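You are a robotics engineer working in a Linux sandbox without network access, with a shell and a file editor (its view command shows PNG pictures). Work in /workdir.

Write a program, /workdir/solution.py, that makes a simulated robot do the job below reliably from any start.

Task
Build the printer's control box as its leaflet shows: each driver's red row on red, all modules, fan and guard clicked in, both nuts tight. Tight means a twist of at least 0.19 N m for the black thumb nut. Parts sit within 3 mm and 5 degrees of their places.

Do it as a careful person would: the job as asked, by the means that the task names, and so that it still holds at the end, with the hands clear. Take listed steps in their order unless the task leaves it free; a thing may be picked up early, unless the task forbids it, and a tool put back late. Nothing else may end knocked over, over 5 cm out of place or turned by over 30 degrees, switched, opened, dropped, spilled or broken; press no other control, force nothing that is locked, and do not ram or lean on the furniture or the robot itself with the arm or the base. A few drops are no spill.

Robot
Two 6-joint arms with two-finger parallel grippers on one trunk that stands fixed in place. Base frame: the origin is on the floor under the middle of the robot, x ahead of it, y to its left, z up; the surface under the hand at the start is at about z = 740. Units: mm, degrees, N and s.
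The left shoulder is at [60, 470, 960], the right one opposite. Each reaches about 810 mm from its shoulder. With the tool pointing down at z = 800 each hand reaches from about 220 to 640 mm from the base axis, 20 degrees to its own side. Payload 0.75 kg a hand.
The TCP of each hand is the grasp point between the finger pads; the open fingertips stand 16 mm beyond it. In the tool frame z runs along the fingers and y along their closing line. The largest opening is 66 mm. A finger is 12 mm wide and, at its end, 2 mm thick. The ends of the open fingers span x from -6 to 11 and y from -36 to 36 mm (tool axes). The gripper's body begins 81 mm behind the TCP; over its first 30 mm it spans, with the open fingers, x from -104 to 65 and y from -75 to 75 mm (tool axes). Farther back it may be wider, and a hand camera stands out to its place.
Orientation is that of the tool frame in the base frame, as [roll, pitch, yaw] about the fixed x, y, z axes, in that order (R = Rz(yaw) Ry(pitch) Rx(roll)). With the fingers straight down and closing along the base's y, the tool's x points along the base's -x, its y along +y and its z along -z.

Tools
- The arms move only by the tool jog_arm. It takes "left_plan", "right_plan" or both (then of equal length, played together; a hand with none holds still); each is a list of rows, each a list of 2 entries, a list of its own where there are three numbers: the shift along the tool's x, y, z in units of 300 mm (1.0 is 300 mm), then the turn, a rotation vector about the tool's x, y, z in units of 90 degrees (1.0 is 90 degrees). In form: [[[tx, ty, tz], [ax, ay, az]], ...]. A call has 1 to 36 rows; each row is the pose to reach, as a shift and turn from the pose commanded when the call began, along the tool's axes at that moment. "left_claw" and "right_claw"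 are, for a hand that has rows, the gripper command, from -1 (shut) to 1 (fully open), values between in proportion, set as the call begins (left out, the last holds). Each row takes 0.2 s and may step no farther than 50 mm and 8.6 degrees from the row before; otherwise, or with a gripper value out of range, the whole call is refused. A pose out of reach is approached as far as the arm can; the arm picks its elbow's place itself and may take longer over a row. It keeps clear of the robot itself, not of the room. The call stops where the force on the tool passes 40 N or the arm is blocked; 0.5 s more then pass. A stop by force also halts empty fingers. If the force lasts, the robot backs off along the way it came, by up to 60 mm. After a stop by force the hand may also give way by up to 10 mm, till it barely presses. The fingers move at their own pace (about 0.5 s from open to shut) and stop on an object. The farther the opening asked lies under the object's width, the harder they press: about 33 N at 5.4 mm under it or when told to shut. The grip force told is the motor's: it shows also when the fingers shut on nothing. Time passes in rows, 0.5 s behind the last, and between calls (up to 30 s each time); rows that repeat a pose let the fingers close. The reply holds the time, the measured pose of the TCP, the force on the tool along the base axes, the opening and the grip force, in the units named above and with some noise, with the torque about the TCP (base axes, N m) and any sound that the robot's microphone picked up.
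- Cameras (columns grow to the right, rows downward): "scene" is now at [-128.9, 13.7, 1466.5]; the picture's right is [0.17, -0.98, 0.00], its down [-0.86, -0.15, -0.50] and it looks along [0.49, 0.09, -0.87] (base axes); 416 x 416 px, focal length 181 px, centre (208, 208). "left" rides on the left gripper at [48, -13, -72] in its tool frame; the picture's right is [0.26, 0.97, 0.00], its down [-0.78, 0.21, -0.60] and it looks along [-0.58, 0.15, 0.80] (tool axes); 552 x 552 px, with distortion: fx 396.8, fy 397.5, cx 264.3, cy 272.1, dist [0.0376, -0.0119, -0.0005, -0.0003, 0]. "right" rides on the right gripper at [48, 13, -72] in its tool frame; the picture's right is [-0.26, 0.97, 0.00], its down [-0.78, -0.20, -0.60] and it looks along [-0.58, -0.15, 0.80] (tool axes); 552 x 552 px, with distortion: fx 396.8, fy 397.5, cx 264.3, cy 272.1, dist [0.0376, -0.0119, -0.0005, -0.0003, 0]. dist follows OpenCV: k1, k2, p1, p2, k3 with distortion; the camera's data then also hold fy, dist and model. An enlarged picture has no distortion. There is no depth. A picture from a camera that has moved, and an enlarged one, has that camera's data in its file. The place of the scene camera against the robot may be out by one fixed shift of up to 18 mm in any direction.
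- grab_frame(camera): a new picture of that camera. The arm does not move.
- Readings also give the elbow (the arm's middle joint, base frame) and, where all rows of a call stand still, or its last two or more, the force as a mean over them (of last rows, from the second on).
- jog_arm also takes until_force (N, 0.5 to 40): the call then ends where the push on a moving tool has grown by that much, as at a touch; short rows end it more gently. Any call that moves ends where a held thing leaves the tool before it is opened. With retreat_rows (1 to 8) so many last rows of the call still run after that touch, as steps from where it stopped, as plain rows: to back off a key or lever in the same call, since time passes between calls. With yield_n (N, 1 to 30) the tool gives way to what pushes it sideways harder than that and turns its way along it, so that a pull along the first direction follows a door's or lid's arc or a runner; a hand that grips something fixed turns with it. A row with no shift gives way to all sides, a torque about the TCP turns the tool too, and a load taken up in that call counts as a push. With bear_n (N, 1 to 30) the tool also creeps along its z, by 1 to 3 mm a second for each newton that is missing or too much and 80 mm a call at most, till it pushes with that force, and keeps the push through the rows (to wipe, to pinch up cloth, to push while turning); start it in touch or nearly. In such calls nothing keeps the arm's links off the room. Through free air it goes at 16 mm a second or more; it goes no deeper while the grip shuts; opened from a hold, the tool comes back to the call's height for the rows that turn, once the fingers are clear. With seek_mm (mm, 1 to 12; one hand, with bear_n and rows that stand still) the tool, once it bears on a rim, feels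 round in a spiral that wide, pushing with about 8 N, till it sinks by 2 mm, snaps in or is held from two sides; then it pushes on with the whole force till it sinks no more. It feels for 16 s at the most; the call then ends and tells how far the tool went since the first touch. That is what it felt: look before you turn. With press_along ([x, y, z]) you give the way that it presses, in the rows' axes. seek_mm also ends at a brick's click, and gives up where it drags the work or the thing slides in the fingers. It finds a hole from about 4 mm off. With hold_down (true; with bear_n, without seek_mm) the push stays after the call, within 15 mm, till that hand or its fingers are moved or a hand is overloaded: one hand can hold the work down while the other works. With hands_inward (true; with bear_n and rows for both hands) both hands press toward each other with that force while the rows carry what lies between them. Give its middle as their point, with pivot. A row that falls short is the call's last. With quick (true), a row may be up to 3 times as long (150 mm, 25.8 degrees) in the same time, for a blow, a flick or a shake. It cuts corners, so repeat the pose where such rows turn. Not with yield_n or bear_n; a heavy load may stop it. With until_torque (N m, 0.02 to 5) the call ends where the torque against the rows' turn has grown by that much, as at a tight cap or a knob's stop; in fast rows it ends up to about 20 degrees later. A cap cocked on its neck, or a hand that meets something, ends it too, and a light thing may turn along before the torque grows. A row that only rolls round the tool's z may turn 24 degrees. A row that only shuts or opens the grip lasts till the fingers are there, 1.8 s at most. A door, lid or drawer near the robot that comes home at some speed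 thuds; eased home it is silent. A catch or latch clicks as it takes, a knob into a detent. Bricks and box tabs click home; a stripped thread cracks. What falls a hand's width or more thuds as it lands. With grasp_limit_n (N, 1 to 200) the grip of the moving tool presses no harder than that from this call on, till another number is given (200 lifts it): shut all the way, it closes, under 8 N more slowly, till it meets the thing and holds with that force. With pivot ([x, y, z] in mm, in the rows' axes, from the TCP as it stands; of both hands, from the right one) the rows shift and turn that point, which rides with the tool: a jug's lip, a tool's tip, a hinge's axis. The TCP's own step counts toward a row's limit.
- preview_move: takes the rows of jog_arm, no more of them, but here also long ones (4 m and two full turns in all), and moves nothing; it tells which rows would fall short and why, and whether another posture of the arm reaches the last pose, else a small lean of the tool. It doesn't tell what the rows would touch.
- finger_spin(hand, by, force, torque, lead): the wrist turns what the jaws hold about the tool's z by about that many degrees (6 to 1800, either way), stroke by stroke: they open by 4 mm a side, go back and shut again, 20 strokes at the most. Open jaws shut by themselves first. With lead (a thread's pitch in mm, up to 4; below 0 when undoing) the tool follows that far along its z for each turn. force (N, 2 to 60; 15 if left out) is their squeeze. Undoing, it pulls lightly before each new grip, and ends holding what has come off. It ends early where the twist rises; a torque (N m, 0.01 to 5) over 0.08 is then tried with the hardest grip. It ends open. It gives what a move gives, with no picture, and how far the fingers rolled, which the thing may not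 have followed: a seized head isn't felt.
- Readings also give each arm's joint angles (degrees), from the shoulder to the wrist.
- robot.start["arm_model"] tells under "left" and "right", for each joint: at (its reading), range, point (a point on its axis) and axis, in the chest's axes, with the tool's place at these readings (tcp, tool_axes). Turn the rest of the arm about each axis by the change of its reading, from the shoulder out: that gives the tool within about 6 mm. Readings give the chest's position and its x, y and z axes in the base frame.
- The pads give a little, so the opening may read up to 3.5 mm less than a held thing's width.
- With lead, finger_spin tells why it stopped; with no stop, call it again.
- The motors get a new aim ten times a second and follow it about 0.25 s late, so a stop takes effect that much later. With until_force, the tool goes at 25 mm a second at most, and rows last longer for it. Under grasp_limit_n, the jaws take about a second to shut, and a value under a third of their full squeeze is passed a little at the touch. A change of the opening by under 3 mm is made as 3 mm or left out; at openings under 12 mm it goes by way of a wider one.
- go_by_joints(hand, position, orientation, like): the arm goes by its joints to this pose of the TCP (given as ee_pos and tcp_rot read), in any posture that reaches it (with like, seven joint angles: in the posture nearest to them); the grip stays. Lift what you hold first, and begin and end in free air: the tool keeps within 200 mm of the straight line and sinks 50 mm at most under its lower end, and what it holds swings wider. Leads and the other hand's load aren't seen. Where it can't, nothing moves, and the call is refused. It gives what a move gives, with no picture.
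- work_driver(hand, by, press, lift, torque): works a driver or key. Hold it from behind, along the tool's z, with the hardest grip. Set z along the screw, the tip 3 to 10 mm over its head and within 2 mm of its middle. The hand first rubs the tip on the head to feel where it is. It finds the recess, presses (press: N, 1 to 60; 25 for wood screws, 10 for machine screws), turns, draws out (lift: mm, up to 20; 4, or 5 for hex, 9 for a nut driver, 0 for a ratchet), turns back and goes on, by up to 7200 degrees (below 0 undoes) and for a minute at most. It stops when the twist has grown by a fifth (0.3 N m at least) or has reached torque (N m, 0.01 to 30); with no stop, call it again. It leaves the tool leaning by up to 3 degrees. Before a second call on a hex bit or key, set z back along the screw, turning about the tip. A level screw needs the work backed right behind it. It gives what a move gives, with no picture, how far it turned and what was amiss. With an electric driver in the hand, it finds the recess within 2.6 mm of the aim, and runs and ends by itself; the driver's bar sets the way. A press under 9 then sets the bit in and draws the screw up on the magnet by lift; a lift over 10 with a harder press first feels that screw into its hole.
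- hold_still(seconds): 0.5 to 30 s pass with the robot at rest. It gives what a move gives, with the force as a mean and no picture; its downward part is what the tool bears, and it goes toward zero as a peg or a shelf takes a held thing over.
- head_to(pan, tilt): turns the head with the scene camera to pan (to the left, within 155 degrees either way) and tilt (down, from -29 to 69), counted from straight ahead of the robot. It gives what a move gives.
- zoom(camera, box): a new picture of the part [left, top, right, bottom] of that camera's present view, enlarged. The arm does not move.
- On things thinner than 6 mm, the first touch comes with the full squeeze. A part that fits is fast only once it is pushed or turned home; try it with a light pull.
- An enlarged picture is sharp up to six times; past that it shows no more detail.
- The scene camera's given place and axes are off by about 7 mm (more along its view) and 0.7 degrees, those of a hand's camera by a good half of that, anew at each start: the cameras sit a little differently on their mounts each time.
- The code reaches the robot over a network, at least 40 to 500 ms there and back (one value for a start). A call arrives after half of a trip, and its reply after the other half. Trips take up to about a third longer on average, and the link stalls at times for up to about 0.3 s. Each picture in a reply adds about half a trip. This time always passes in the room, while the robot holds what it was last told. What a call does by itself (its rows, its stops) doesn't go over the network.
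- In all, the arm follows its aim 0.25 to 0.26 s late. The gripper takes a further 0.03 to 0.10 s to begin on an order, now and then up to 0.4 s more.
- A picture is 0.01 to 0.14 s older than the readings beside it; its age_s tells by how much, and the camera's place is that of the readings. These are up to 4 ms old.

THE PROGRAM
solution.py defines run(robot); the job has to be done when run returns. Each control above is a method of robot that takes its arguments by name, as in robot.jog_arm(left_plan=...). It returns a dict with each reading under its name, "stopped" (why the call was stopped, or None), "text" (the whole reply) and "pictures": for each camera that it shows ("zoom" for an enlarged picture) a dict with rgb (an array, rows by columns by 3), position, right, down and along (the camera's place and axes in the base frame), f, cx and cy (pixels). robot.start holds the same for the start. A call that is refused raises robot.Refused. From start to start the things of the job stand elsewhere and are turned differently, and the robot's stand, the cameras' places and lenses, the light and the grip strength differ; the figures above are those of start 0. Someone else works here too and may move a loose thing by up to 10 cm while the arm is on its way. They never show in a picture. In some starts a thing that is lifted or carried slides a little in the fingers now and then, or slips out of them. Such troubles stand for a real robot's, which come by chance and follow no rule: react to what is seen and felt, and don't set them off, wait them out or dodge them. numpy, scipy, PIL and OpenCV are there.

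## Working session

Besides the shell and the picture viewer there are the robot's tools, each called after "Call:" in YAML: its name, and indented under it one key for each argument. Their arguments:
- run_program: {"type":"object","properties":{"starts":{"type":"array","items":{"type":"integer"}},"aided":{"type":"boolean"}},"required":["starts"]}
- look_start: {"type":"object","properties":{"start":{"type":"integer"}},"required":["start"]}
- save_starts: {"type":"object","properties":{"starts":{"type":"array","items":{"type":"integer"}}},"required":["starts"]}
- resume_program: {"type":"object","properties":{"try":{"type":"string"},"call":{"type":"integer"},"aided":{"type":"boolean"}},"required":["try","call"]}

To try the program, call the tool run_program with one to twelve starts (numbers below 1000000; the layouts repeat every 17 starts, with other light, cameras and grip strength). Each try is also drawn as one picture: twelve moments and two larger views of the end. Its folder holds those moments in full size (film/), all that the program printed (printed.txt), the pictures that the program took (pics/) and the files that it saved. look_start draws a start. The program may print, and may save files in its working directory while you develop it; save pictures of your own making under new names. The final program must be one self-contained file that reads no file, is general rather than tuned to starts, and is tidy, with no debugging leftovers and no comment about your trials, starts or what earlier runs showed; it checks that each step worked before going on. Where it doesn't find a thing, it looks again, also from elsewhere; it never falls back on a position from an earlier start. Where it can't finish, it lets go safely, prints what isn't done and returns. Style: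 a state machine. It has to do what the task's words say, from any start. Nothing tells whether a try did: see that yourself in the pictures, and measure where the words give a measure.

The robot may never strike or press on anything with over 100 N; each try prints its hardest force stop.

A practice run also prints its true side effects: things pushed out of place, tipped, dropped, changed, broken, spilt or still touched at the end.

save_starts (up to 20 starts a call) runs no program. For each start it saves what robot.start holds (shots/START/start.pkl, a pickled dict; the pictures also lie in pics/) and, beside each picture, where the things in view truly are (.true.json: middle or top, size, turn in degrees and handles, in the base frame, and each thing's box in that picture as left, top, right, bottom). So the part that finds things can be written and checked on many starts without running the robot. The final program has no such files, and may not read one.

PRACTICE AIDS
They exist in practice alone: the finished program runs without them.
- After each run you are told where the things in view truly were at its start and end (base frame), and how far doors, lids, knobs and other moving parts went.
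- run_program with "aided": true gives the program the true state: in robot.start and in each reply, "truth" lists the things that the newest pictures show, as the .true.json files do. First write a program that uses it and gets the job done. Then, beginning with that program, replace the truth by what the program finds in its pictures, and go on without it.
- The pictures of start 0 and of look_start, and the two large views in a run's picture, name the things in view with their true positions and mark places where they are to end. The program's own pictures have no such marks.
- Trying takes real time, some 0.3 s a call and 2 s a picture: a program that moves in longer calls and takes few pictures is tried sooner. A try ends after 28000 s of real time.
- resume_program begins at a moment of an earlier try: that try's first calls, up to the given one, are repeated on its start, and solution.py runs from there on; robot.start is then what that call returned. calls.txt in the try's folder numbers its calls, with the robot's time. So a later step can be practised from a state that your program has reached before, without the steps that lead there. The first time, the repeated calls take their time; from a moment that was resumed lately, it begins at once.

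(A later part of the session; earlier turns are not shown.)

```bash
cd /workdir && wc -l src/*.py hooks.py && cat B L S
```

```text
   86 src/a_geom.py
  115 src/b_shape.py
  139 src/c_models.py
  268 src/d_vision.py
   75 src/e_fingers.py
  258 src/f_arm.py
   64 src/g_survey.py
   74 src/h_things.py
  192 src/i_bench.py
  176 src/j_job.py
   77 hooks.py
 1524 total
#!/bin/bash
# B RUN CALL [extra python]  -> resume build ; B -> fresh build
cd /workdir
if [ -z "$1" ] || [ "$1" = "-" ]; then (cat src/*.py hooks.py; echo "$2"; echo "def run(robot):
    job=JOB[0]=Job(Counting(robot)); drive(job,job.begin,globals().get('UNTIL'))") > solution.py
else (cat src/*.py hooks.py; echo "RESUME=('$(basename $(ls -d runs/$1*|tail -1))',$2)"; echo "$3"; cat x9.py) > solution.py; fi
python -c "import solution" && rm -f log.txt
#!/bin/bash
# show the log of the last (or given) run, squeezed
d=$(ls -d runs/${1:-}* | tail -1); sed 's/  */ /g; s/\[ /[/g; s/ \]/]/g; s/\.\([] ]\)/\1/g' $d/log.txt
#!/bin/bash
# short summary of a run's log
./L $1 | awk '/^-- approach/{printf "\n%s |",substr($0,13)} /^-- back_off/{printf " BACK"} /^-- (recover|relocate|refind|search)/{printf " %s",toupper($2)} /TROUBLE/{printf " {%s}",$0} /close_in/{match($0,/miss \[[^]]*\]/); printf " %s m%s",$1,substr($0,RSTART+5,RLENGTH-5)} /^-- (lower|back_off)/{match(last,/proud \[[^]]*\]/); if(!w) printf " e%s",substr(last,RSTART+6,RLENGTH-6)} /proud/{last=$0; w=/wiggle|close_in/} /wiggle/{match($0,/proud \[[^]]*\]/); printf " w%s",substr($0,RSTART+6,RLENGTH-6)} /heard|stopped/{sub(/^ *<[0-9]+ [a-z_]+> /,""); printf " <%s>",substr($0,1,60); h=1} / bear /{if(h){match($0,/proud.*\] gap/); printf " %s",substr($0,RSTART+6,RLENGTH-10)}; h=0} / release doubt/{match($0,/share.*\]/); printf " => %s",substr($0,RSTART+6,RLENGTH-6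)} END{print ""}' | sed -E 's/(\.[0-9])[0-9]/\1/g; s/moved //'
```

```bash
cd /workdir && cat src/j_job.py hooks.py
```

```text
# ---------------------------------------------------------------- the job: each state returns the next one

class Job(Bench):

    def begin(self):
        for arm in self.arms:
            arm.call('go_by_joints', hand=arm.name, position=[220, 520 * arm.side, 1080], orientation=[180, 0, 180])
        self.robot.head_to(pan=0, tilt=48)
        self.survey([self.hood, self.holder, self.plate, self.board, self.strip, self.fan, self.guard, *self.nuts])
        self.calibrate()
        return self.choose

    def choose(self):
        """Take up the leaflet's next part, and settle how to handle it."""
        part = self.part = next((part for part in self.parts if not part.fitted), None)
        if part is None:
            return self.finish
        self.place = part.place
        way = self.plan(part, self.place, 0 if part in self.nuts else 54)
        if way is None:
            self.place = Place(self.hood, (48, -42, HOOD_ROOF), 0, part.place.turns)
            way = self.plan(part, self.place)
        if way is None:
            raise Trouble(f'the {part.name} is out of reach')
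        self.arm, self.grip, self.turn = way
        self.misses = 0
        self.park(self.right if self.arm is self.left else self.left)
        return self.preview if part in (self.board, self.hood) else self.approach

    def preview(self):
        """Measure the seat of a big part now, since the part will hide it."""
        arm, home = self.arm, self.board if self.board.fitted else self.plate
        self.travel(arm, raised(self.place.pose @ self.grip, 100), claw=66)
        if not self.look(arm.picture(), home, 10):
            raise Trouble(f'the {home.name} is not where it was')
        return self.approach

    def approach(self):
        """Bring the open fingers over the part."""
        arm, part = self.arm, self.part
        sight = part if part.base in (None, self.rest) else part.base
        depth = part.top - part.floor
        self.travel(arm, arm.slant(raised(part.pose @ self.grip, depth), 70), claw=part.opening)
        if not self.look(arm.picture(), sight, 15):
            raise Trouble(f'the {sight.name} is not where it was')
        arm.hover(raised(part.pose @ self.grip, depth - 8))
        if not self.look(arm.picture(), sight, 3):
            raise Trouble(f'the {sight.name} is not where it was')
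        return self.grasp

    def grasp(self):
        arm, part = self.arm, self.part
        target, depth = part.pose @ self.grip, part.top - part.floor
        for height, side in ((depth + 3, 9), (depth / 2, 4), (0, 0)):
            arm.slide(arm.miss(raised(arm.slant(target, side), height - side), TIP))
        arm.claw(0)
        if abs(arm.gap + 1 - part.width) > 3:
            raise Trouble(f'the fingers did not close on the {part.name}')
        held = inv(arm.tool) @ part.pose
        part.put(arm, shift(y=-apply(held, (*part.centre, part.floor))[1]) @ held)
        part.likeness = 0.0
        arm.move(raised(arm.tool, 25), pace=8)
        if not self.look_in_hand(arm.picture(), part):
            raise Trouble(f'the {part.name} is not in the fingers')
        return self.carry

    def target(self):
        """The tool's pose that has the held part just over where it first meets its seat."""
        return raised(self.place.pose @ spin(self.turn), self.place.entry + 0.3) @ inv(self.part.local)

    def proud(self):
        """How far the part is from its seat, in the seat's axes."""
        return (inv(self.place.pose) @ self.part.pose)[:3, 3]

    def check(self, doubt):
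        """Measure the held part, and its seat unless the part hides that."""
        pic = self.arm.picture()
        if not self.look_in_hand(pic, self.part):
            raise Trouble(f'the {self.part.name} is not in the fingers')
        if doubt and self.part not in (self.board, self.hood) and not self.look(pic, self.place.home, doubt):
            raise Trouble(f'the {self.place.home.name} is not where it was')

    def carry(self):
        self.travel(self.arm, self.arm.slant(self.target(), 70))
        self.check(10)
        return self.offer

    def offer(self):
        """Line the part up over its seat."""
        arm = self.arm
        arm.hover(self.target())
        self.check(2)
        point = apply(self.part.local, (0, 0, -self.place.entry * (self.part in self.modules)))
        if arm.close_in(self.target(), point) > 1.0 + 0.2 * self.misses and self.place.entry:
            return self.back_off
        return self.enter if self.place.entry else self.lower

    def back_off(self):
        self.misses += 1
        if self.misses > 6:
            raise Trouble(f'the {self.part.name} does not go in')
        self.arm.rest()
        self.arm.move(raised(self.arm.tool, max(self.place.entry - self.proud()[2], 0) + 18), pace=8)
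        return self.offer

    def enter(self):
        """Push the part lightly till it drops into or over its seat; stir it where two holes have to meet two studs."""
        arm, inside = self.arm, max(self.place.entry - 2.3, 3)
        if self.part in (self.board, self.hood):
            arm.wiggle(4, TIP, 1.1, 0.4)
            self.check(0)
        else:
            for push in range(4):
                arm.slide(-2.5 * UP) if push < 2 else arm.bear(4, TIP)
                if self.proud()[2] < inside:
                    break
        return self.lower if self.proud()[2] < inside and np.abs(self.proud()[:2]).max() < 2 else self.back_off

    def lower(self):
        arm, part = self.arm, self.part
        if part in self.nuts and self.place is part.place:
            return self.screw
        while self.proud()[2] > 2.5:
            before = self.proud()[2]
            arm.slide(-min(before - 0.5, 14) * UP, 4)
            if before - self.proud()[2] < 0.5 and arm.force[2] > 9:
                return self.back_off
        if self.place is part.place and part in (*self.modules, self.fan, self.guard):
            return self.press
        if part is self.board:
            return self.pull
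        arm.slide(-2.5 * UP)
        return self.release

    def press(self):
        """Bear down till the part snaps home."""
        arm = self.arm
        arm.clicks = 0
        while not arm.clicks:
            if arm.force[2] > 28:
                return self.back_off
            arm.bear(5, self.part.local[:3, 3])
        return self.release

    def pull(self):
        """Pull the plate, by the board on its studs, to where both hands reach all of it."""
        arm = self.arm
        self.plate.found_at(self.board.pose @ inv(self.place.seat))
        arm.move(shift(*(self.site() - self.plate.pose)[:2, 3]) @ arm.tool, pace=10, free=False)
        self.plate.found_at(self.board.pose @ inv(self.place.seat))
        return self.release

    def screw(self):
        arm = self.arm
        for _ in range(4):
            arm.call('finger_spin', hand=arm.name, by=1440, force=15, torque=0.3, lead=1.0)
        return self.release

    def release(self):
        """Let go, and see that the part sits where it should."""
        arm, part, place = self.arm, self.part, self.place
        arm.rest()
        arm.claw(part.opening)
        part.put(place.home, place.seat)
        arm.move(raised(arm.tool, 45), pace=12)
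        pic = arm.picture()
        self.look(pic, part if part in (self.board, self.hood) else place.home, 25 if part is self.board else 6)
        T, share = locate(pic, [(part.shape, part.pose)] + self.scenery(part), 2, (0.5, 0.5, 3, 1, 1, 1))
        part.fitted = place is part.place
        return self.choose

    def finish(self):
        for arm in self.arms:
            self.park(arm)

# ======== development hooks (not part of the final program)
import pickle,io,os,sys,time
np.set_printoptions(precision=2,suppress=True,linewidth=200)
SHOTS=[]; CALLS=[0]; TRUTH=[]; JOB=[None]; FOCUS=[]
_LOG=open('log.txt','w',buffering=1)
def log(*a): print(*a,file=_LOG)
class Counting:
    def __init__(s,r): s.__dict__['r']=r
    def __getattr__(s,k):
        v=getattr(s.r,k)
        if k in('start','Refused') or not callable(v): return v
        def f(**a):
            CALLS[0]+=1; r=v(**a)
            extra=[l for l in r['text'].split('\n') if not l.startswith(('time_s','left_','right_','chest','head pan','left joints','right joints','stops so far'))]
            if k!='zoom' and extra: log('   <%d %s>'%(CALLS[0],k),' | '.join(extra)[:400])
            if 'truth' in r: TRUTH[:]=r['truth']
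            return r
        return f
def draw(pic,things,im=None,col=(0,255,255)):
    if im is None: im=pic.rgb.copy(); im[pic.clear==0,2]|=48
    try:
        P=visible_edges(pic,things,4)[0]
        for u in pic.project(things[0][1],P): im[int(round(u[1])),int(round(u[0]))]=col
    except Exception as e: pass
    return im
def keep(im,text=''):
    im=np.ascontiguousarray(im); cv2.putText(im,'%d c%d %s'%(len(SHOTS),CALLS[0],text),(3,14),0,.5,(255,255,0),1)
    cv2.imwrite('v%03d.jpg'%len(SHOTS),im[...,::-1],[1,93]); SHOTS.append(1); return len(SHOTS)-1
_locate=locate
def locate(pic,things,doubt,spread,*a,**k):
    t0=time.time(); T,s=_locate(pic,things,doubt,spread,*a,**k); t0=time.time()-t0
    n=keep(draw(pic,[(things[0][0],T)]+list(things[1:])),'%.2f'%s)
    log('   v%d c%d %s doubt %g share %.2f moved'%(n,CALLS[0],sys._getframe(1).f_code.co_name,doubt,s),between(things[0][1],T),'%.1fs'%t0)
    return T,s
def _wrap(name):
    f=getattr(Arm,name)
    def g(s,*a,**k):
        try: return f(s,*a,**k)
        finally:
            held=[t for t in JOB[0].things if t.base is s] if JOB[0] else []
            x=''
            if name=='move': x='err %s'%between(a[-1],s.tool)
            elif name=='close_in': FOCUS[:]=a; x='miss %s askew %s'%(s.miss(*a),between(a[0],s.tool)[3:])
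            elif a: x=str(a[0])
            if held and norm(JOB[0].proud())<80: x+=' proud %s'%JOB[0].proud()
            log(' c%d %s %s %s F%s gap %.1f/%.0f'%(CALLS[0],s.name[0],name,x,np.round(s.force,0),s.gap,s.reply[s.name+'_grip_force']))
    setattr(Arm,name,g)
for _n in ('wiggle','move','slide','close_in','bear','rest','claw'): _wrap(_n)
_GL={}
def _globals():
    if not _GL:
        for k,m in enumerate(MODULES): _GL['m%d'%k]=m
        _GL['DRIVER']=DRIVER
        for k,v in list(globals().items()):
            if isinstance(v,type) and v.__module__==__name__: _GL['c'+k]=v
    return _GL
def save_state(job,name):
    class P(pickle.Pickler):
        def persistent_id(s,o):
            if isinstance(o,Counting): return 'robot'
            for k,v in _globals().items():
                if o is v: return k
    with open('state_%d.pkl'%CALLS[0],'wb') as f: P(f).dump((job,CALLS[0]))
    log('== state',name,'at call',CALLS[0])
def load_state(path,robot):
    class U(pickle.Unpickler):
        def persistent_load(s,k): return robot if k=='robot' else _globals()[k]
    job,CALLS[0]=U(open(path,'rb')).load(); JOB[0]=job; return job

def drive(job,state,until=None):
    while state:
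        n=state.__name__
        if n in('choose','offer','approach'): job._next=n; save_state(job,n)
        log('--',n,getattr(getattr(job,'part',None),'name',''), 'tilt %.0f'%(180-tilt_of(job.grip)) if n=='approach' else '')
        if until and until(job,n): return
        state=state()
```

```bash
cd /workdir && cat src/f_arm.py
```

```text
# ---------------------------------------------------------------- the arms

JOINTS = [0, 1, 3, 4, 5, 6]
REACH, HAND_LENGTH = 600.0, 200.0
TIP = np.array([TIP_X, 0.0, TIP_Z])
# How far the joints' zeros, the arm's foot and the fingers may lie from where they are read.
DOUBTS = np.r_[1.5, 1, 1, 3, 3, 3, 6, 6, 2, 0.3, 0.3, 2, 1, 2, 0.3, 0.3, 0.3]
# The joints' springs, in N m for a degree.
SPRINGS = np.array([2.0, 6.0, 10.0, 0.8, 1.8, 0.5])


class Trouble(Exception):
    """Something went other than planned."""


def tool_axes(yaw, tilt=0.0):
    """The tool pointing down, leaning by tilt toward the compass direction yaw."""
    return rot((0, 0, yaw)) @ rot((0, -tilt, 0)) @ np.diag([-1.0, 1.0, -1.0])


class Linkage:
    """The joints of one arm, as their readings place the tool."""

    def __init__(self, model, chest):
        self.points = np.array(model['point'])[JOINTS] + chest
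        self.axes = unit(np.array(model['axis'])[JOINTS])
        self.zero = np.array(model['at'])[JOINTS]
        self.low, self.high = np.array(model['range'])[JOINTS].T
        self.tool = pose(model['tcp'] + chest, Rotation.from_matrix(np.transpose(model['tool_axes'])).as_matrix())

    def chain(self, q):
        """The tool's pose, and a point on each joint's axis with the axis."""
        T, points, axes = np.eye(4), [], []
        for point, axis, R in zip(self.points, self.axes, rot(self.axes * (q - self.zero)[:, None])):
            points.append(T[:3, :3] @ point + T[:3, 3])
            axes.append(T[:3, :3] @ axis)
            T = T @ pose(point - R @ point, R)
        return T @ self.tool, np.array(points), np.array(axes)

    def place(self, q):
        return self.chain(q)[0]

    def rates(self, q):
        """The tool's pose, and its step for a degree of each joint."""
        T, points, axes = self.chain(q)
        return T, np.vstack([np.cross(axes, T[:3, 3] - points).T * np.pi / 180, axes.T])

    def solve(self, target, q):
        for _ in range(30):
            T, J = self.rates(q)
            miss = between(T, target)
            if norm(miss) < 0.005:
                break
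            step = np.linalg.solve(J.T @ J + 1e-3 * np.eye(6), J.T @ miss)
            q = q + step * min(1.0, 25 / np.abs(step).max())
        return q


class Arm:
    """One arm with its camera.  Poses are those of the true tool, as far as the calibration knows it."""

    def __init__(self, robot, name):
        self.robot, self.name, self.side = robot, name, 1 if name == 'left' else -1
        self.linkage = Linkage(robot.start['arm_model'][name], np.array(robot.start['chest position']))
        self.shoulder = self.linkage.points[1]
        self.errors, self.mount, self.clicks = np.zeros(len(DOUBTS)), MOUNTS[name], 0
        self.read(robot.start)
        self.aim = self.linkage.place(self.q)

    def read(self, reply):
        name = self.name
        reading = pose(reply[name + '_ee_pos'], Rotation.from_euler('xyz', reply[name + '_tcp_rot'], degrees=True).as_matrix())
        self.q = self.linkage.solve(reading, np.array(reply[name + '_joint angles'])[JOINTS])
        self.gap, self.force = reply[name + '_finger_gap'], np.array(reply[name + '_force'])
        self.reply = reply

    def ends(self, errors):
        """The corrections at the arm's foot and at its fingers."""
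        return (nudged(pose(self.shoulder), np.r_[errors[6:11], 0]) @ pose(-self.shoulder), nudged(np.eye(4), errors[11:]))

    def true(self, q, errors):
        foot, fingers = self.ends(errors)
        return foot @ self.linkage.place(q + errors[:6]) @ fingers

    @property
    def tool(self):
        return self.true(self.q, self.errors)

    pose = tool

    def joints(self, target, near):
        foot, fingers = self.ends(self.errors)
        reading = inv(foot) @ target @ inv(fingers)
        wrist = apply(reading, (0, 0, -HAND_LENGTH)) - self.shoulder
        reading[:3, 3] -= unit(wrist) * max(norm(wrist) - REACH - 3, 0)
        return self.linkage.solve(reading, near + self.errors[:6]) - self.errors[:6]

    def stretch(self, target):
        """The distance from the shoulder to the wrist, with the tool at the target."""
        foot, fingers = self.ends(self.errors)
        return norm(apply(inv(foot) @ target @ inv(fingers), (0, 0, -HAND_LENGTH)) - self.shoulder)

    def bearing(self, point):
        return np.degrees(np.arctan2(point[1] - self.shoulder[1], point[0] - self.shoulder[0]))

    def slack(self, q):
        """Gravity and friction keep each joint off its aim: the middle and half the width of that band."""
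        T, points, axes = self.linkage.chain(q)
        elbow, hand = (np.array([points[2], apply(T, (0, 0, -160))]) - self.shoulder) @ np.cross(axes[1], UP)
        load = 0.0076 * elbow + 0.012 * hand
        low = np.array([-0.2, -0.35 - 0.3 * load, -0.75, -0.15, -0.25, -0.2])
        high = np.array([0.2, 0.3 - 0.075 * load, 0.15, 0.15, 0.25, 0.2])
        return (high + low) / 2, (high - low) / 2

    def lean(self):
        """Where each joint's aim lies in its band, from -1 to 1."""
        middle, half = self.slack(self.q)
        return np.clip((self.linkage.solve(self.aim, self.q) - self.q - middle) / half, -1, 1)

    def anchor(self, lean):
        """Take the aim to lie at these places in the bands."""
        middle, half = self.slack(self.q)
        self.aim = self.linkage.place(self.q + middle + lean * half)

    def call(self, control, **options):
        """Use a control that leaves the aim unknown."""
        self.read(getattr(self.robot, control)(**options))
        self.anchor(0.0)
        return self.reply

    def jog(self, aims, claw=None):
        """Send the aims as rows."""
        path, last = [], self.aim
        for aim in aims:
            step = between(last, aim)
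            count = int(max(norm(step[:3]) / 49, norm(step[3:]) / 8.4)) + 1
            path += [nudged(last, step * (k + 1) / count) for k in range(count)]
            last = aim
        options = {} if claw is None else {self.name + '_claw': float(np.clip(claw / 33 - 1, -1, 1))}
        for first in range(0, len(path), 36):
            steps = [inv(self.aim) @ aim for aim in path[first:first + 36]]
            rows = [[(step[:3, 3] / 300).tolist(), (rotvec(step) / 90).tolist()] for step in steps]
            self.read(self.robot.jog_arm(**{self.name + '_plan': rows}, **options))
            self.aim = path[first + len(steps) - 1]
            self.clicks += self.reply['text'].count('snap') + self.reply['text'].count('click')
            if self.reply['stopped']:
                self.aim = self.linkage.place(self.q)
                raise Trouble(f'the {self.name} arm was {self.reply["stopped"]}')

    def claw(self, gap):
        self.jog([self.aim] * 2, gap)

    def move(self, *targets, pace=40.0, claw=None, free=True):
        """Go through the targets along straight lines, at about pace mm a row; free means that nothing is touched."""
        start, q, lean, aims = self.tool, self.q, self.lean(), []
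        for target in targets:
            step, before = between(start, target), q
            count = int(1.3 * max(norm(step[:3]) / pace, norm(step[3:]) * 6 / pace)) + 2
            for share in np.arange(1, count + 1) / count:
                last, q = q, self.joints(nudged(start, step * share * share * (3 - 2 * share)), q)
                lean = np.clip(lean + (q - last) / 0.15, -1, 1)
                middle, half = self.slack(q)
                aims.append(self.linkage.place(q + middle + lean * half))
            aims.append(aims[-1])
            start = target
        self.jog(aims, claw)
        if free:
            self.anchor(np.where((self.q - before) * lean > 0.7, lean, self.lean()))

    def slide(self, step, pace=6.0):
        """Shift the aim without a turn: joints that keep their direction then follow it exactly."""
        count = int(norm(step) / pace) + 1
        self.jog([shift(*step * min(k / count, 1)) @ self.aim for k in range(1, count + 2)])

    def slant(self, target, height):
        """A pose over the target, from which no joint has to turn back on the way down."""
        wrist = apply(target, (0, 0, -HAND_LENGTH)) - self.shoulder
        out, span = unit(wrist * (1, 1, 0)), norm(wrist)
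        outside = min(0.36, 0.55 * np.sqrt(max(606 ** 2 - span ** 2, 0)) / span) if wrist[2] > 0.09 * span else -0.36
        return shift(*height * UP + min(height, 36) * (0.32 * self.side * np.cross(UP, out) + outside * out)) @ target

    def miss(self, target, point):
        return apply(target, point) - apply(self.tool, point)

    def hover(self, target):
        self.move(self.slant(target, 38), self.slant(target, 22), pace=20)

    def close_in(self, target, point, heights=(11, 5, 1.8, 0)):
        """Come down the slant till a point of the tool is where the target has it.  Gives the miss sideways."""
        for height in heights:
            self.slide(self.miss(self.slant(target, height), point))
        return norm(self.miss(target, point)[:2])

    def preload(self, force, point):
        """The aim's step that tightens the joints' springs so that a point of the tool, if held back, pushes down by this force."""
        T, J = self.linkage.rates(self.q)
        sink = J[2] + np.radians(np.cross(J[3:].T, T[:3, :3] @ point)[:, 2])
        return between(self.aim, self.linkage.place(self.linkage.solve(self.aim, self.q) - force * np.degrees(sink) / 1000 / SPRINGS))

    def bear(self, force, point):
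        step = self.preload(force, point)
        self.jog([nudged(self.aim, step * share) for share in (0.5, 1, 1, 1)])

    def wiggle(self, force, point, width, twist):
        """Bear down while the waist and the wrist stir the fingertips in a widening spiral."""
        J, push = self.linkage.rates(self.q)[1], self.preload(force / 2, point) - np.r_[0.6 * force * UP, 0, 0, 0]
        swing = self.slack(self.q)[1] + np.r_[width / np.linalg.norm(J[:3, :5], axis=0).clip(1), twist]
        steps = []
        for k in range(1, 29):
            stir = np.array([np.sin(0.9 * k), 0, 0, 0, np.cos(0.9 * k), np.sin(1.3 * k)]) * min(0.3 + k / 28, (28 - k) / 2)
            steps.append(push * min(0.3 + k / 20, 1) + J @ (swing * stir))
        self.jog([nudged(self.aim, step) for step in steps])

    def rest(self):
        """Take all strain out of the joints, so that the hand stays put when it lets go."""
        step = between(self.aim, self.linkage.place(self.q + self.slack(self.q)[0]))
        self.jog([nudged(self.aim, step * share) for share in (0.5, 1)])

    def shot(self):
        return self.robot.zoom(camera=self.name, box=[0, 0, 552, 552])['pictures']['zoom']

    def picture(self):
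        reply = self.robot.zoom(camera=self.name, box=[0, 0, 552, 552])
        if self.name + '_ee_pos' in reply:
            self.read(reply)
        pic = Picture(reply['pictures']['zoom'], self.tool @ self.mount)
        hide_fingers(pic, self.tool, self.gap)
        return pic

    def viewpoint(self, point, heading, tilt, distance):
        """The pose from which the camera has the point just ahead of the fingertips."""
        R = tool_axes(heading, tilt)
        sight = unit(np.array([TIP_X + 16, 0, TIP_Z]) - self.mount[:3, 3])
        return pose(point - R @ (self.mount[:3, 3] + distance * sight), R)


def calibrate(arms, sightings):
    """Fit the arms' errors and the things' places to the sightings: (arm, joints, thing, its pose in the tool frame)."""
    things = list(dict.fromkeys(thing for _, _, thing, _ in sightings))
    count = len(DOUBTS) * len(arms)

    def unpack(x):
        places = {thing: thing.pose @ flat(a, b, 0, yaw) for thing, (a, b, yaw) in zip(things, x[count:].reshape(-1, 3))}
        return dict(zip(arms, x[:count].reshape(len(arms), -1))), places

    def misfit(x):
        errors, places = unpack(x)
        misses = [between(places[thing], arm.true(q, errors[arm]) @ seen) / (0.5, 0.5, 0.5, 0.25, 0.25, 0.15)
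                  for arm, q, thing, seen in sightings]
        return np.r_[np.ravel(misses), x / np.r_[np.tile(DOUBTS, len(arms)), np.tile((8, 8, 2), len(things))]]

    start = np.r_[np.ravel([arm.errors for arm in arms]), np.zeros(3 * len(things))]
    errors, places = unpack(least_squares(misfit, start, loss='soft_l1', xtol=1e-3, max_nfev=10).x)
    for arm in arms:
        arm.errors = errors[arm]
    return places
```

```bash
cd /workdir && cat src/a_geom.py src/b_shape.py src/c_models.py
```

```text
"""Builds the printer's control box, step by step as its leaflet shows.

Every part has a small 3-D model.  The head camera finds the parts roughly, the
hand cameras fit the models' edges to measure them against the fingers, and the
arms close the remaining gap by looking and moving in turn.  Lengths are in mm
and angles in degrees.  A pose is a 4 x 4 matrix.  A part's own x runs to the
right and its y away from the builder, as in the leaflet.
"""
import copy

import cv2
import numpy as np
from scipy.optimize import least_squares
from scipy.spatial.transform import Rotation

TABLE = 740.0
UP = np.array([0.0, 0.0, 1.0])


# ---------------------------------------------------------------- geometry

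def pose(position=(0, 0, 0), turn=None):
    T = np.eye(4)
    T[:3, 3] = position
    if turn is not None:
        T[:3, :3] = turn
    return T


def shift(x=0.0, y=0.0, z=0.0):
    return pose((x, y, z))


def rot(vector):
    return Rotation.from_rotvec(np.asarray(vector, float), degrees=True).as_matrix()


def rotvec(R):
    return Rotation.from_matrix(R[:3, :3]).as_rotvec(degrees=True)


def spin(angle):
    return pose(turn=rot((0, 0, angle)))


def flat(x, y, z, yaw):
    return pose((x, y, z), rot((0, 0, yaw)))


def inv(T):
    return pose(-T[:3, :3].T @ T[:3, 3], T[:3, :3].T)


def apply(T, points):
    return np.asarray(points, float) @ T[:3, :3].T + T[:3, 3]


def yaw_of(T):
    return np.degrees(np.arctan2(T[1, 0] - T[0, 1], T[0, 0] + T[1, 1]))


def tilt_of(T):
    return np.degrees(np.arccos(np.clip(T[2, 2], -1, 1)))


def wrap(angle, period=360.0):
    return (angle + period / 2) % period - period / 2


def unit(v):
    v = np.asarray(v, float)
    return v / np.maximum(np.linalg.norm(v, axis=-1, keepdims=True), 1e-9)


def norm(v):
    return float(np.linalg.norm(v))


def nudged(T, step):
    """T shifted by step[:3] and turned about its origin by step[3:], in the outer axes."""
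    return pose(T[:3, 3] + step[:3], rot(step[3:]) @ T[:3, :3])


def between(A, B):
    """The step for which nudged(A, step) is B."""
    return np.r_[B[:3, 3] - A[:3, 3], rotvec(B[:3, :3] @ A[:3, :3].T)]


# ---------------------------------------------------------------- solids

class Shape:
    """A rigid thing made of coloured boxes and upright cylinders."""

    def __init__(self):
        self.solids = []

    def box(self, x, y, width, depth, bottom, top, colour, edges=True):
        self.solids.append((x, y, (bottom + top) / 2, width / 2, depth / 2, (top - bottom) / 2, 0, edges, *colour))
        return self

    def disc(self, x, y, diameter, bottom, top, colour, edges=True):
        self.solids.append((x, y, (bottom + top) / 2, diameter / 2, diameter / 2, (top - bottom) / 2, 1, edges, *colour))
        return self

    def frame(self, x, y, width, depth, wall, bottom, top, colour):
        for side in (-1, 1):
            self.box(x + side * (width - wall) / 2, y, wall, depth, bottom, top, colour)
            self.box(x, y + side * (depth - wall) / 2, width - 2 * wall, wall, bottom, top, colour)
        return self

    def add(self, other, offset=(0, 0, 0)):
        self.solids += [(*np.add(s[:3], offset), *s[3:]) for s in other.solids]
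        return self

    def corners(self):
        """The eight corners of the box round each solid."""
        S = np.array(self.solids)
        return S[:, None, :3] + S[:, None, 3:6] * (2 * np.indices((2, 2, 2)).reshape(3, -1).T - 1)

    def distance(self, points):
        """How far each point lies from the nearest solid."""
        S = np.array(self.solids, 'f4')
        offset = np.abs(points.astype('f4')[:, None] - S[:, :3])
        outside = np.maximum(offset - S[:, 3:6], 0) ** 2
        radial = np.maximum(np.hypot(offset[..., 0], offset[..., 1]) - S[:, 3], 0) ** 2
        return np.sqrt((np.where(S[:, 6] > 0, radial, outside[..., 0] + outside[..., 1]) + outside[..., 2]).min(1))

    def cast(self, origin, rays):
        """Nearest hit of each ray: its distance in ray lengths, and the colour seen there."""
        S = np.array(self.solids)
        depth = np.full(len(rays), np.inf)
        colour = np.zeros((len(rays), 3))
        rays = np.where(np.abs(rays) < 1e-9, 1e-9, rays)
        length = np.linalg.norm(rays, axis=1)
        to_middle = S[:, :3] - origin
        reach = np.sqrt(np.maximum((to_middle ** 2).sum(1) - (S[:, 3:6] ** 2).sum(1), 0))
        inside = reach == 0
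        along = to_middle.astype('f4') @ (rays / length[:, None]).T.astype('f4')
        k, n = np.nonzero((along > reach[:, None] - 0.01) | inside[:, None])
        o, d, half = -to_middle[k], rays[n], S[k, 3:6]
        near = (-np.sign(d) * half - o) / d
        far = (np.sign(d) * half - o) / d
        round_ = np.nonzero(S[k, 6])[0]
        if len(round_):
            a = (d[round_, :2] ** 2).sum(1)
            b = (d[round_, :2] * o[round_, :2]).sum(1)
            root = b * b - a * ((o[round_, :2] ** 2).sum(1) - half[round_, 0] ** 2)
            gap = np.where(root > 0, np.sqrt(np.abs(root)), -1e9)
            near[round_, 0] = near[round_, 1] = (-b - gap) / a
            far[round_, 0] = far[round_, 1] = (-b + gap) / a
        enter = np.maximum(np.maximum(near[:, 0], near[:, 1]), near[:, 2])
        leave = np.minimum(np.minimum(far[:, 0], far[:, 1]), far[:, 2])
        hit = np.nonzero((enter < leave) & (enter > 0))[0]
        hit = hit[np.argsort(-enter[hit], kind='stable')]
        shade = np.where(near[hit, 2] >= enter[hit], 1.0, np.where(near[hit, 0] >= enter[hit], 0.62, 0.58))
        depth[n[hit]] = enter[hit]
        colour[n[hit]] = S[k[hit], 8:] * shade[:, None]
        return depth, colour

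    def edge_points(self, origin, spacing):
        """Points on the edges that face origin, with their directions; spacing is an angle in radians."""
        S = np.array(self.solids)
        S = S[S[:, 7] > 0]
        starts, ends = [], []
        B = S[S[:, 6] == 0]
        for axis in range(3):
            i, j = (axis + 1) % 3, (axis + 2) % 3
            for si in (-1, 1):
                for sj in (-1, 1):
                    corner = np.zeros(3)
                    corner[[axis, i, j]] = -1, si, sj
                    a = B[:, :3] + B[:, 3:6] * corner
                    facing = (si * (origin[i] - a[:, i]) > 0) | (sj * (origin[j] - a[:, j]) > 0)
                    if i == 2 or j == 2:
                        facing &= (B[:, 5] > 0.05) | (corner[2] > 0)
                    corner[axis] = 1
                    starts.append(a[facing])
                    ends.append((B[:, :3] + B[:, 3:6] * corner)[facing])
        points, ways = [], []
        for x, y, z, radius, _, height in S[S[:, 6] == 1, :6]:
            toward = origin[:2] - (x, y)
            count = int(np.clip(6.3 * radius / (spacing * norm(origin - (x, y, z))), 8, 120))
            angle = np.arange(count) * 2 * np.pi / count
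            ring = np.c_[np.cos(angle), np.sin(angle), np.zeros(count)]
            for level in (z + height, z - height)[:1 + (height > 0.05)]:
                points.append((x, y, level) + radius * ring)
                ways.append(np.cross(UP, ring))
            if norm(toward) > 1.05 * radius:
                for side in (-1, 1):
                    a = np.arctan2(toward[1], toward[0]) + side * np.arccos(radius / norm(toward))
                    rim = np.array([[x + radius * np.cos(a), y + radius * np.sin(a), z]])
                    starts.append(rim - height * UP)
                    ends.append(rim + height * UP)
        a, b = np.vstack(starts), np.vstack(ends)
        seen = np.linalg.norm(unit(a - origin) - unit(b - origin), axis=1)
        count = np.minimum((seen / spacing + 0.35).astype(int), 150)
        index = np.repeat(np.arange(len(a)), count)
        share = (np.arange(len(index)) - np.repeat(np.cumsum(count) - count, count) + 0.5) / count[index]
        points.append(a[index] + (b - a)[index] * share[:, None])
        ways.append(unit(b - a)[index])
        return np.vstack(points), np.vstack(ways)


# ---------------------------------------------------------------- the parts

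WOOD, GREY, WHITE, STEEL = (160, 125, 88), (165, 160, 152), (220, 216, 208), (175, 178, 188)
RED, GREEN, BLUE, YELLOW = (200, 40, 42), (65, 160, 75), (35, 75, 165), (220, 170, 25)
ORANGE, PURPLE, TEAL, GOLD = (222, 115, 42), (105, 62, 160), (45, 125, 120), (205, 145, 35)
BLACK, HOLE, BRASS, LACQUER = (45, 45, 48), (30, 25, 20), (215, 175, 70), (65, 125, 90)

STUD_X, STUD_TOP = 80.0, 70.0
PLATE_TOP, BOARD_TOP, BOARD_THICKNESS, REST_TOP = 6.0, 19.6, 1.6, 14.0
HOOD_ROOF, COLLAR_TOP = 56.0, 64.0
HOLDER_TOP, STRIP_TOP = 8.0, 6.0
SLEEVE_LENGTH, NUT_HEIGHT, FAN_HEIGHT, GUARD_HEIGHT = 40.0, 14.0, 20.0, 9.6


def plate_shape():
    shape = Shape().box(0, 0, 204, 148, 0, PLATE_TOP, STEEL)
    for x in (-STUD_X, STUD_X):
        for y, width in ((-53, 6.8), (0, 12), (53, 6.8)):
            shape.disc(x, y, width, PLATE_TOP, BOARD_TOP - BOARD_THICKNESS, BRASS)
        shape.disc(x, 0, 5.6, BOARD_TOP - BOARD_THICKNESS, STUD_TOP - 1, (100, 98, 95))
        shape.disc(x, 0, 4.1, STUD_TOP - 1, STUD_TOP, WHITE)
    return shape


def hood_shape():
    shape = Shape().box(0, 0, 200, 144, 0, HOOD_ROOF, ORANGE).frame(0, 0, 45.4, 45.4, 2.3, HOOD_ROOF, COLLAR_TOP, ORANGE)
    for x, width in ((-STUD_X, 7.3), (0, 31.7), (STUD_X, 7.3)):
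        shape.disc(x, 0, width, HOOD_ROOF, HOOD_ROOF + 0.02, HOLE)
    for k in range(-5, 6):
        shape.box(14 * k, -72, 2.7, 0.04, 17, 41, (60, 35, 15))
    return shape


def driver_shape():
    shape = Shape().box(0, 0, 17.5, 22.4, 2.47, 4.09, WHITE).box(0, 0, 11.96, 14.8, 4.09, 6.8, BLUE)
    for side, colour in ((-1, RED), (1, BLACK)):
        shape.box(6.4 * side, 0, 4.3, 22.35, 0, 2.47, colour).box(7.46 * side, 0, 2.58, 22.1, 4.09, 4.29, colour)
    for x in (-5.4, -1.8, 1.8, 5.4):
        shape.box(x, 0, 1.17, 14.8, 6.8, 15.85, BLUE)
    return shape


def sink_shape():
    shape = Shape().box(0, 0, 21.96, 21.9, 0, 3, GOLD)
    for x in np.linspace(-10.39, 10.39, 6):
        shape.box(x, 0, 1.18, 21.9, 3, 14, GOLD)
    return shape


def terminal_shape():
    shape = Shape().box(0, 0, 20.74, 12.83, 0, 14.36, GREEN)
    for x in (-7.5, -2.5, 2.5, 7.5):
        shape.disc(x, 0.2, 3.58, 14.36, 14.38, STEEL).box(x, -6.415, 3.05, 0.04, 5.1, 9.17, HOLE)
    return shape


def fuse_shape(colour):
    return Shape().box(0, 0, 18.7, 4.65, 0, 10.93, colour).box(0, 0, 19.3, 5.9, 10.93, 12.43, colour)


def guard_shape():
    top, gap = GUARD_HEIGHT, (90, 75, 60)
    shape = Shape().box(0, 0, 45, 45, 0, top, WHITE).box(0, 0, 37, 37, top, top + 0.01, gap)
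    for k, width in enumerate((34.5, 23.4, 12.3)):
        shape.disc(0, 0, width, top, top + 0.02 + 0.02 * k, WHITE).disc(0, 0, width - 4.4, top, top + 0.03 + 0.02 * k, gap)
    return shape.box(0, 0, 37, 2.2, top, top + 0.09, WHITE).box(0, 0, 2.2, 37, top, top + 0.09, WHITE)


def fan_shape():
    top = FAN_HEIGHT
    return Shape().box(0, 0, 40, 40, 0, top, (50, 50, 54)).disc(0, 0, 37.5, top, top + 0.02, (20, 20, 20)).disc(0, 0, 16, top, top + 0.04, WHITE)


def sleeve_shape():
    return Shape().disc(0, 0, 13.5, 0, SLEEVE_LENGTH, TEAL).disc(0, 0, 6.7, SLEEVE_LENGTH, SLEEVE_LENGTH + 0.02, (15, 40, 38))


def nut_shape():
    top = NUT_HEIGHT
    return Shape().disc(0, 0, 25.4, 0, top, BLACK).disc(0, 0, 9.9, top, top + 0.02, (150, 105, 40)).disc(0, 0, 6.8, top, top + 0.04, HOLE)


class Module:
    """A plug-in module.  Its origin lies where its body meets the socket's rim."""

    def __init__(self, name, shape, slot, place, socket, colour, rest, floor, width):
        self.name, self.shape, self.socket, self.colour = name, shape, socket, colour
        self.in_holder = np.array([(slot % 4 - 1.5) * 40, (1 - slot // 4) * 46, rest])
        self.on_board = np.array([*place, socket[2]])
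        self.floor, self.width = floor, width


DRIVER = driver_shape()
RADIO = Shape().box(0, 0, 24.46, 15.47, 0, 10.7, PURPLE).box(0, 0, 15.36, 11.7, 10.7, 10.72, WHITE)
MODULES = [Module(f'driver {k + 1}', DRIVER, slot, (29 * (k - 2), 42.1), (4.5, 22.6, 7.8), RED, 16.6, 5.3, 14.8)
           for k, slot in enumerate((0, 1, 2, 3, 7))] + [
    Module('heater relay', Shape().box(0, 0, 18.62, 15.06, 0, 14.2, ORANGE), 6, (42, 0), (19.3, 15.35, 6.9), ORANGE, 15.57, 2, 15.1),
    Module('heat sink', sink_shape(), 5, (0, 0), (21.3, 21.3, 4.85), BLACK, 12.96, 2, 21.9),
    Module('radio module', RADIO, 4, (-42, 0), (23.3, 11.3, 6.85), PURPLE, 15.33, 1, 15.5),
    Module('yellow fuse', fuse_shape(YELLOW), 11, (61, -41.95), (19.9, 6.75, 8.85), YELLOW, 16.98, 2, 5.5),
    Module('red fuse', fuse_shape(RED), 10, (30, -41.95), (19.9, 6.75, 8.85), RED, 16.98, 2, 5.5),
    Module('left terminal block', terminal_shape(), 8, (-62, -41.95), (22.95, 13.3, 7.85), GREEN, 15.82, 2, 12.8),
    Module('right terminal block', terminal_shape(), 9, (-30, -41.95), (22.95, 13.3, 7.85), GREEN, 15.82, 2, 12.8)]
CAPACITOR = (1, -41.95)


def board_shape():
    """The main board; its origin lies in the middle of its upper face."""
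    shape = Shape().box(0, 0, 180, 124, -BOARD_THICKNESS, 0, LACQUER)
    shape.disc(*CAPACITOR, 15.9, 0, 22.1, BLACK).disc(*CAPACITOR, 12.1, 22.1, 22.12, WHITE)
    for x in (-79.2, 79.2):
        shape.disc(x, 0, 12, 0, 0.02, (215, 200, 130)).disc(x, 0, 6.6, 0, 0.04, HOLE)
    for module in MODULES:
        (x, y, top), (width, depth, _) = module.on_board, module.socket
        if module.shape is DRIVER:
            shape.frame(x - 6.4, y, width, depth, 1.45, 0, top, RED).frame(x + 6.4, y, width, depth, 1.45, 0, top, BLACK)
        else:
            shape.frame(x, y, width, depth, 2.3, 0, top, module.colour)
    return shape


def holder_shape():
    shape = Shape().box(0, 0, 166.7, 131.2, 0, HOLDER_TOP, GREY)
    for module in MODULES:
        x, y, top = module.in_holder
        for offset in (-6.4, 6.4) if module.shape is DRIVER else (0,):
            shape.box(x + offset, y, module.socket[0] + 0.7, module.socket[1] + 0.7, HOLDER_TOP, top, GREY)
    return shape


def strip_shape():
    return Shape().box(0, 0, 92.7, 33, 0, STRIP_TOP, GREY)


def rest_shape():
    """Room for the rest on which the main board waits."""
    return Shape().box(0, 0, 150, 110, 0, REST_TOP, WOOD, edges=False)
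```

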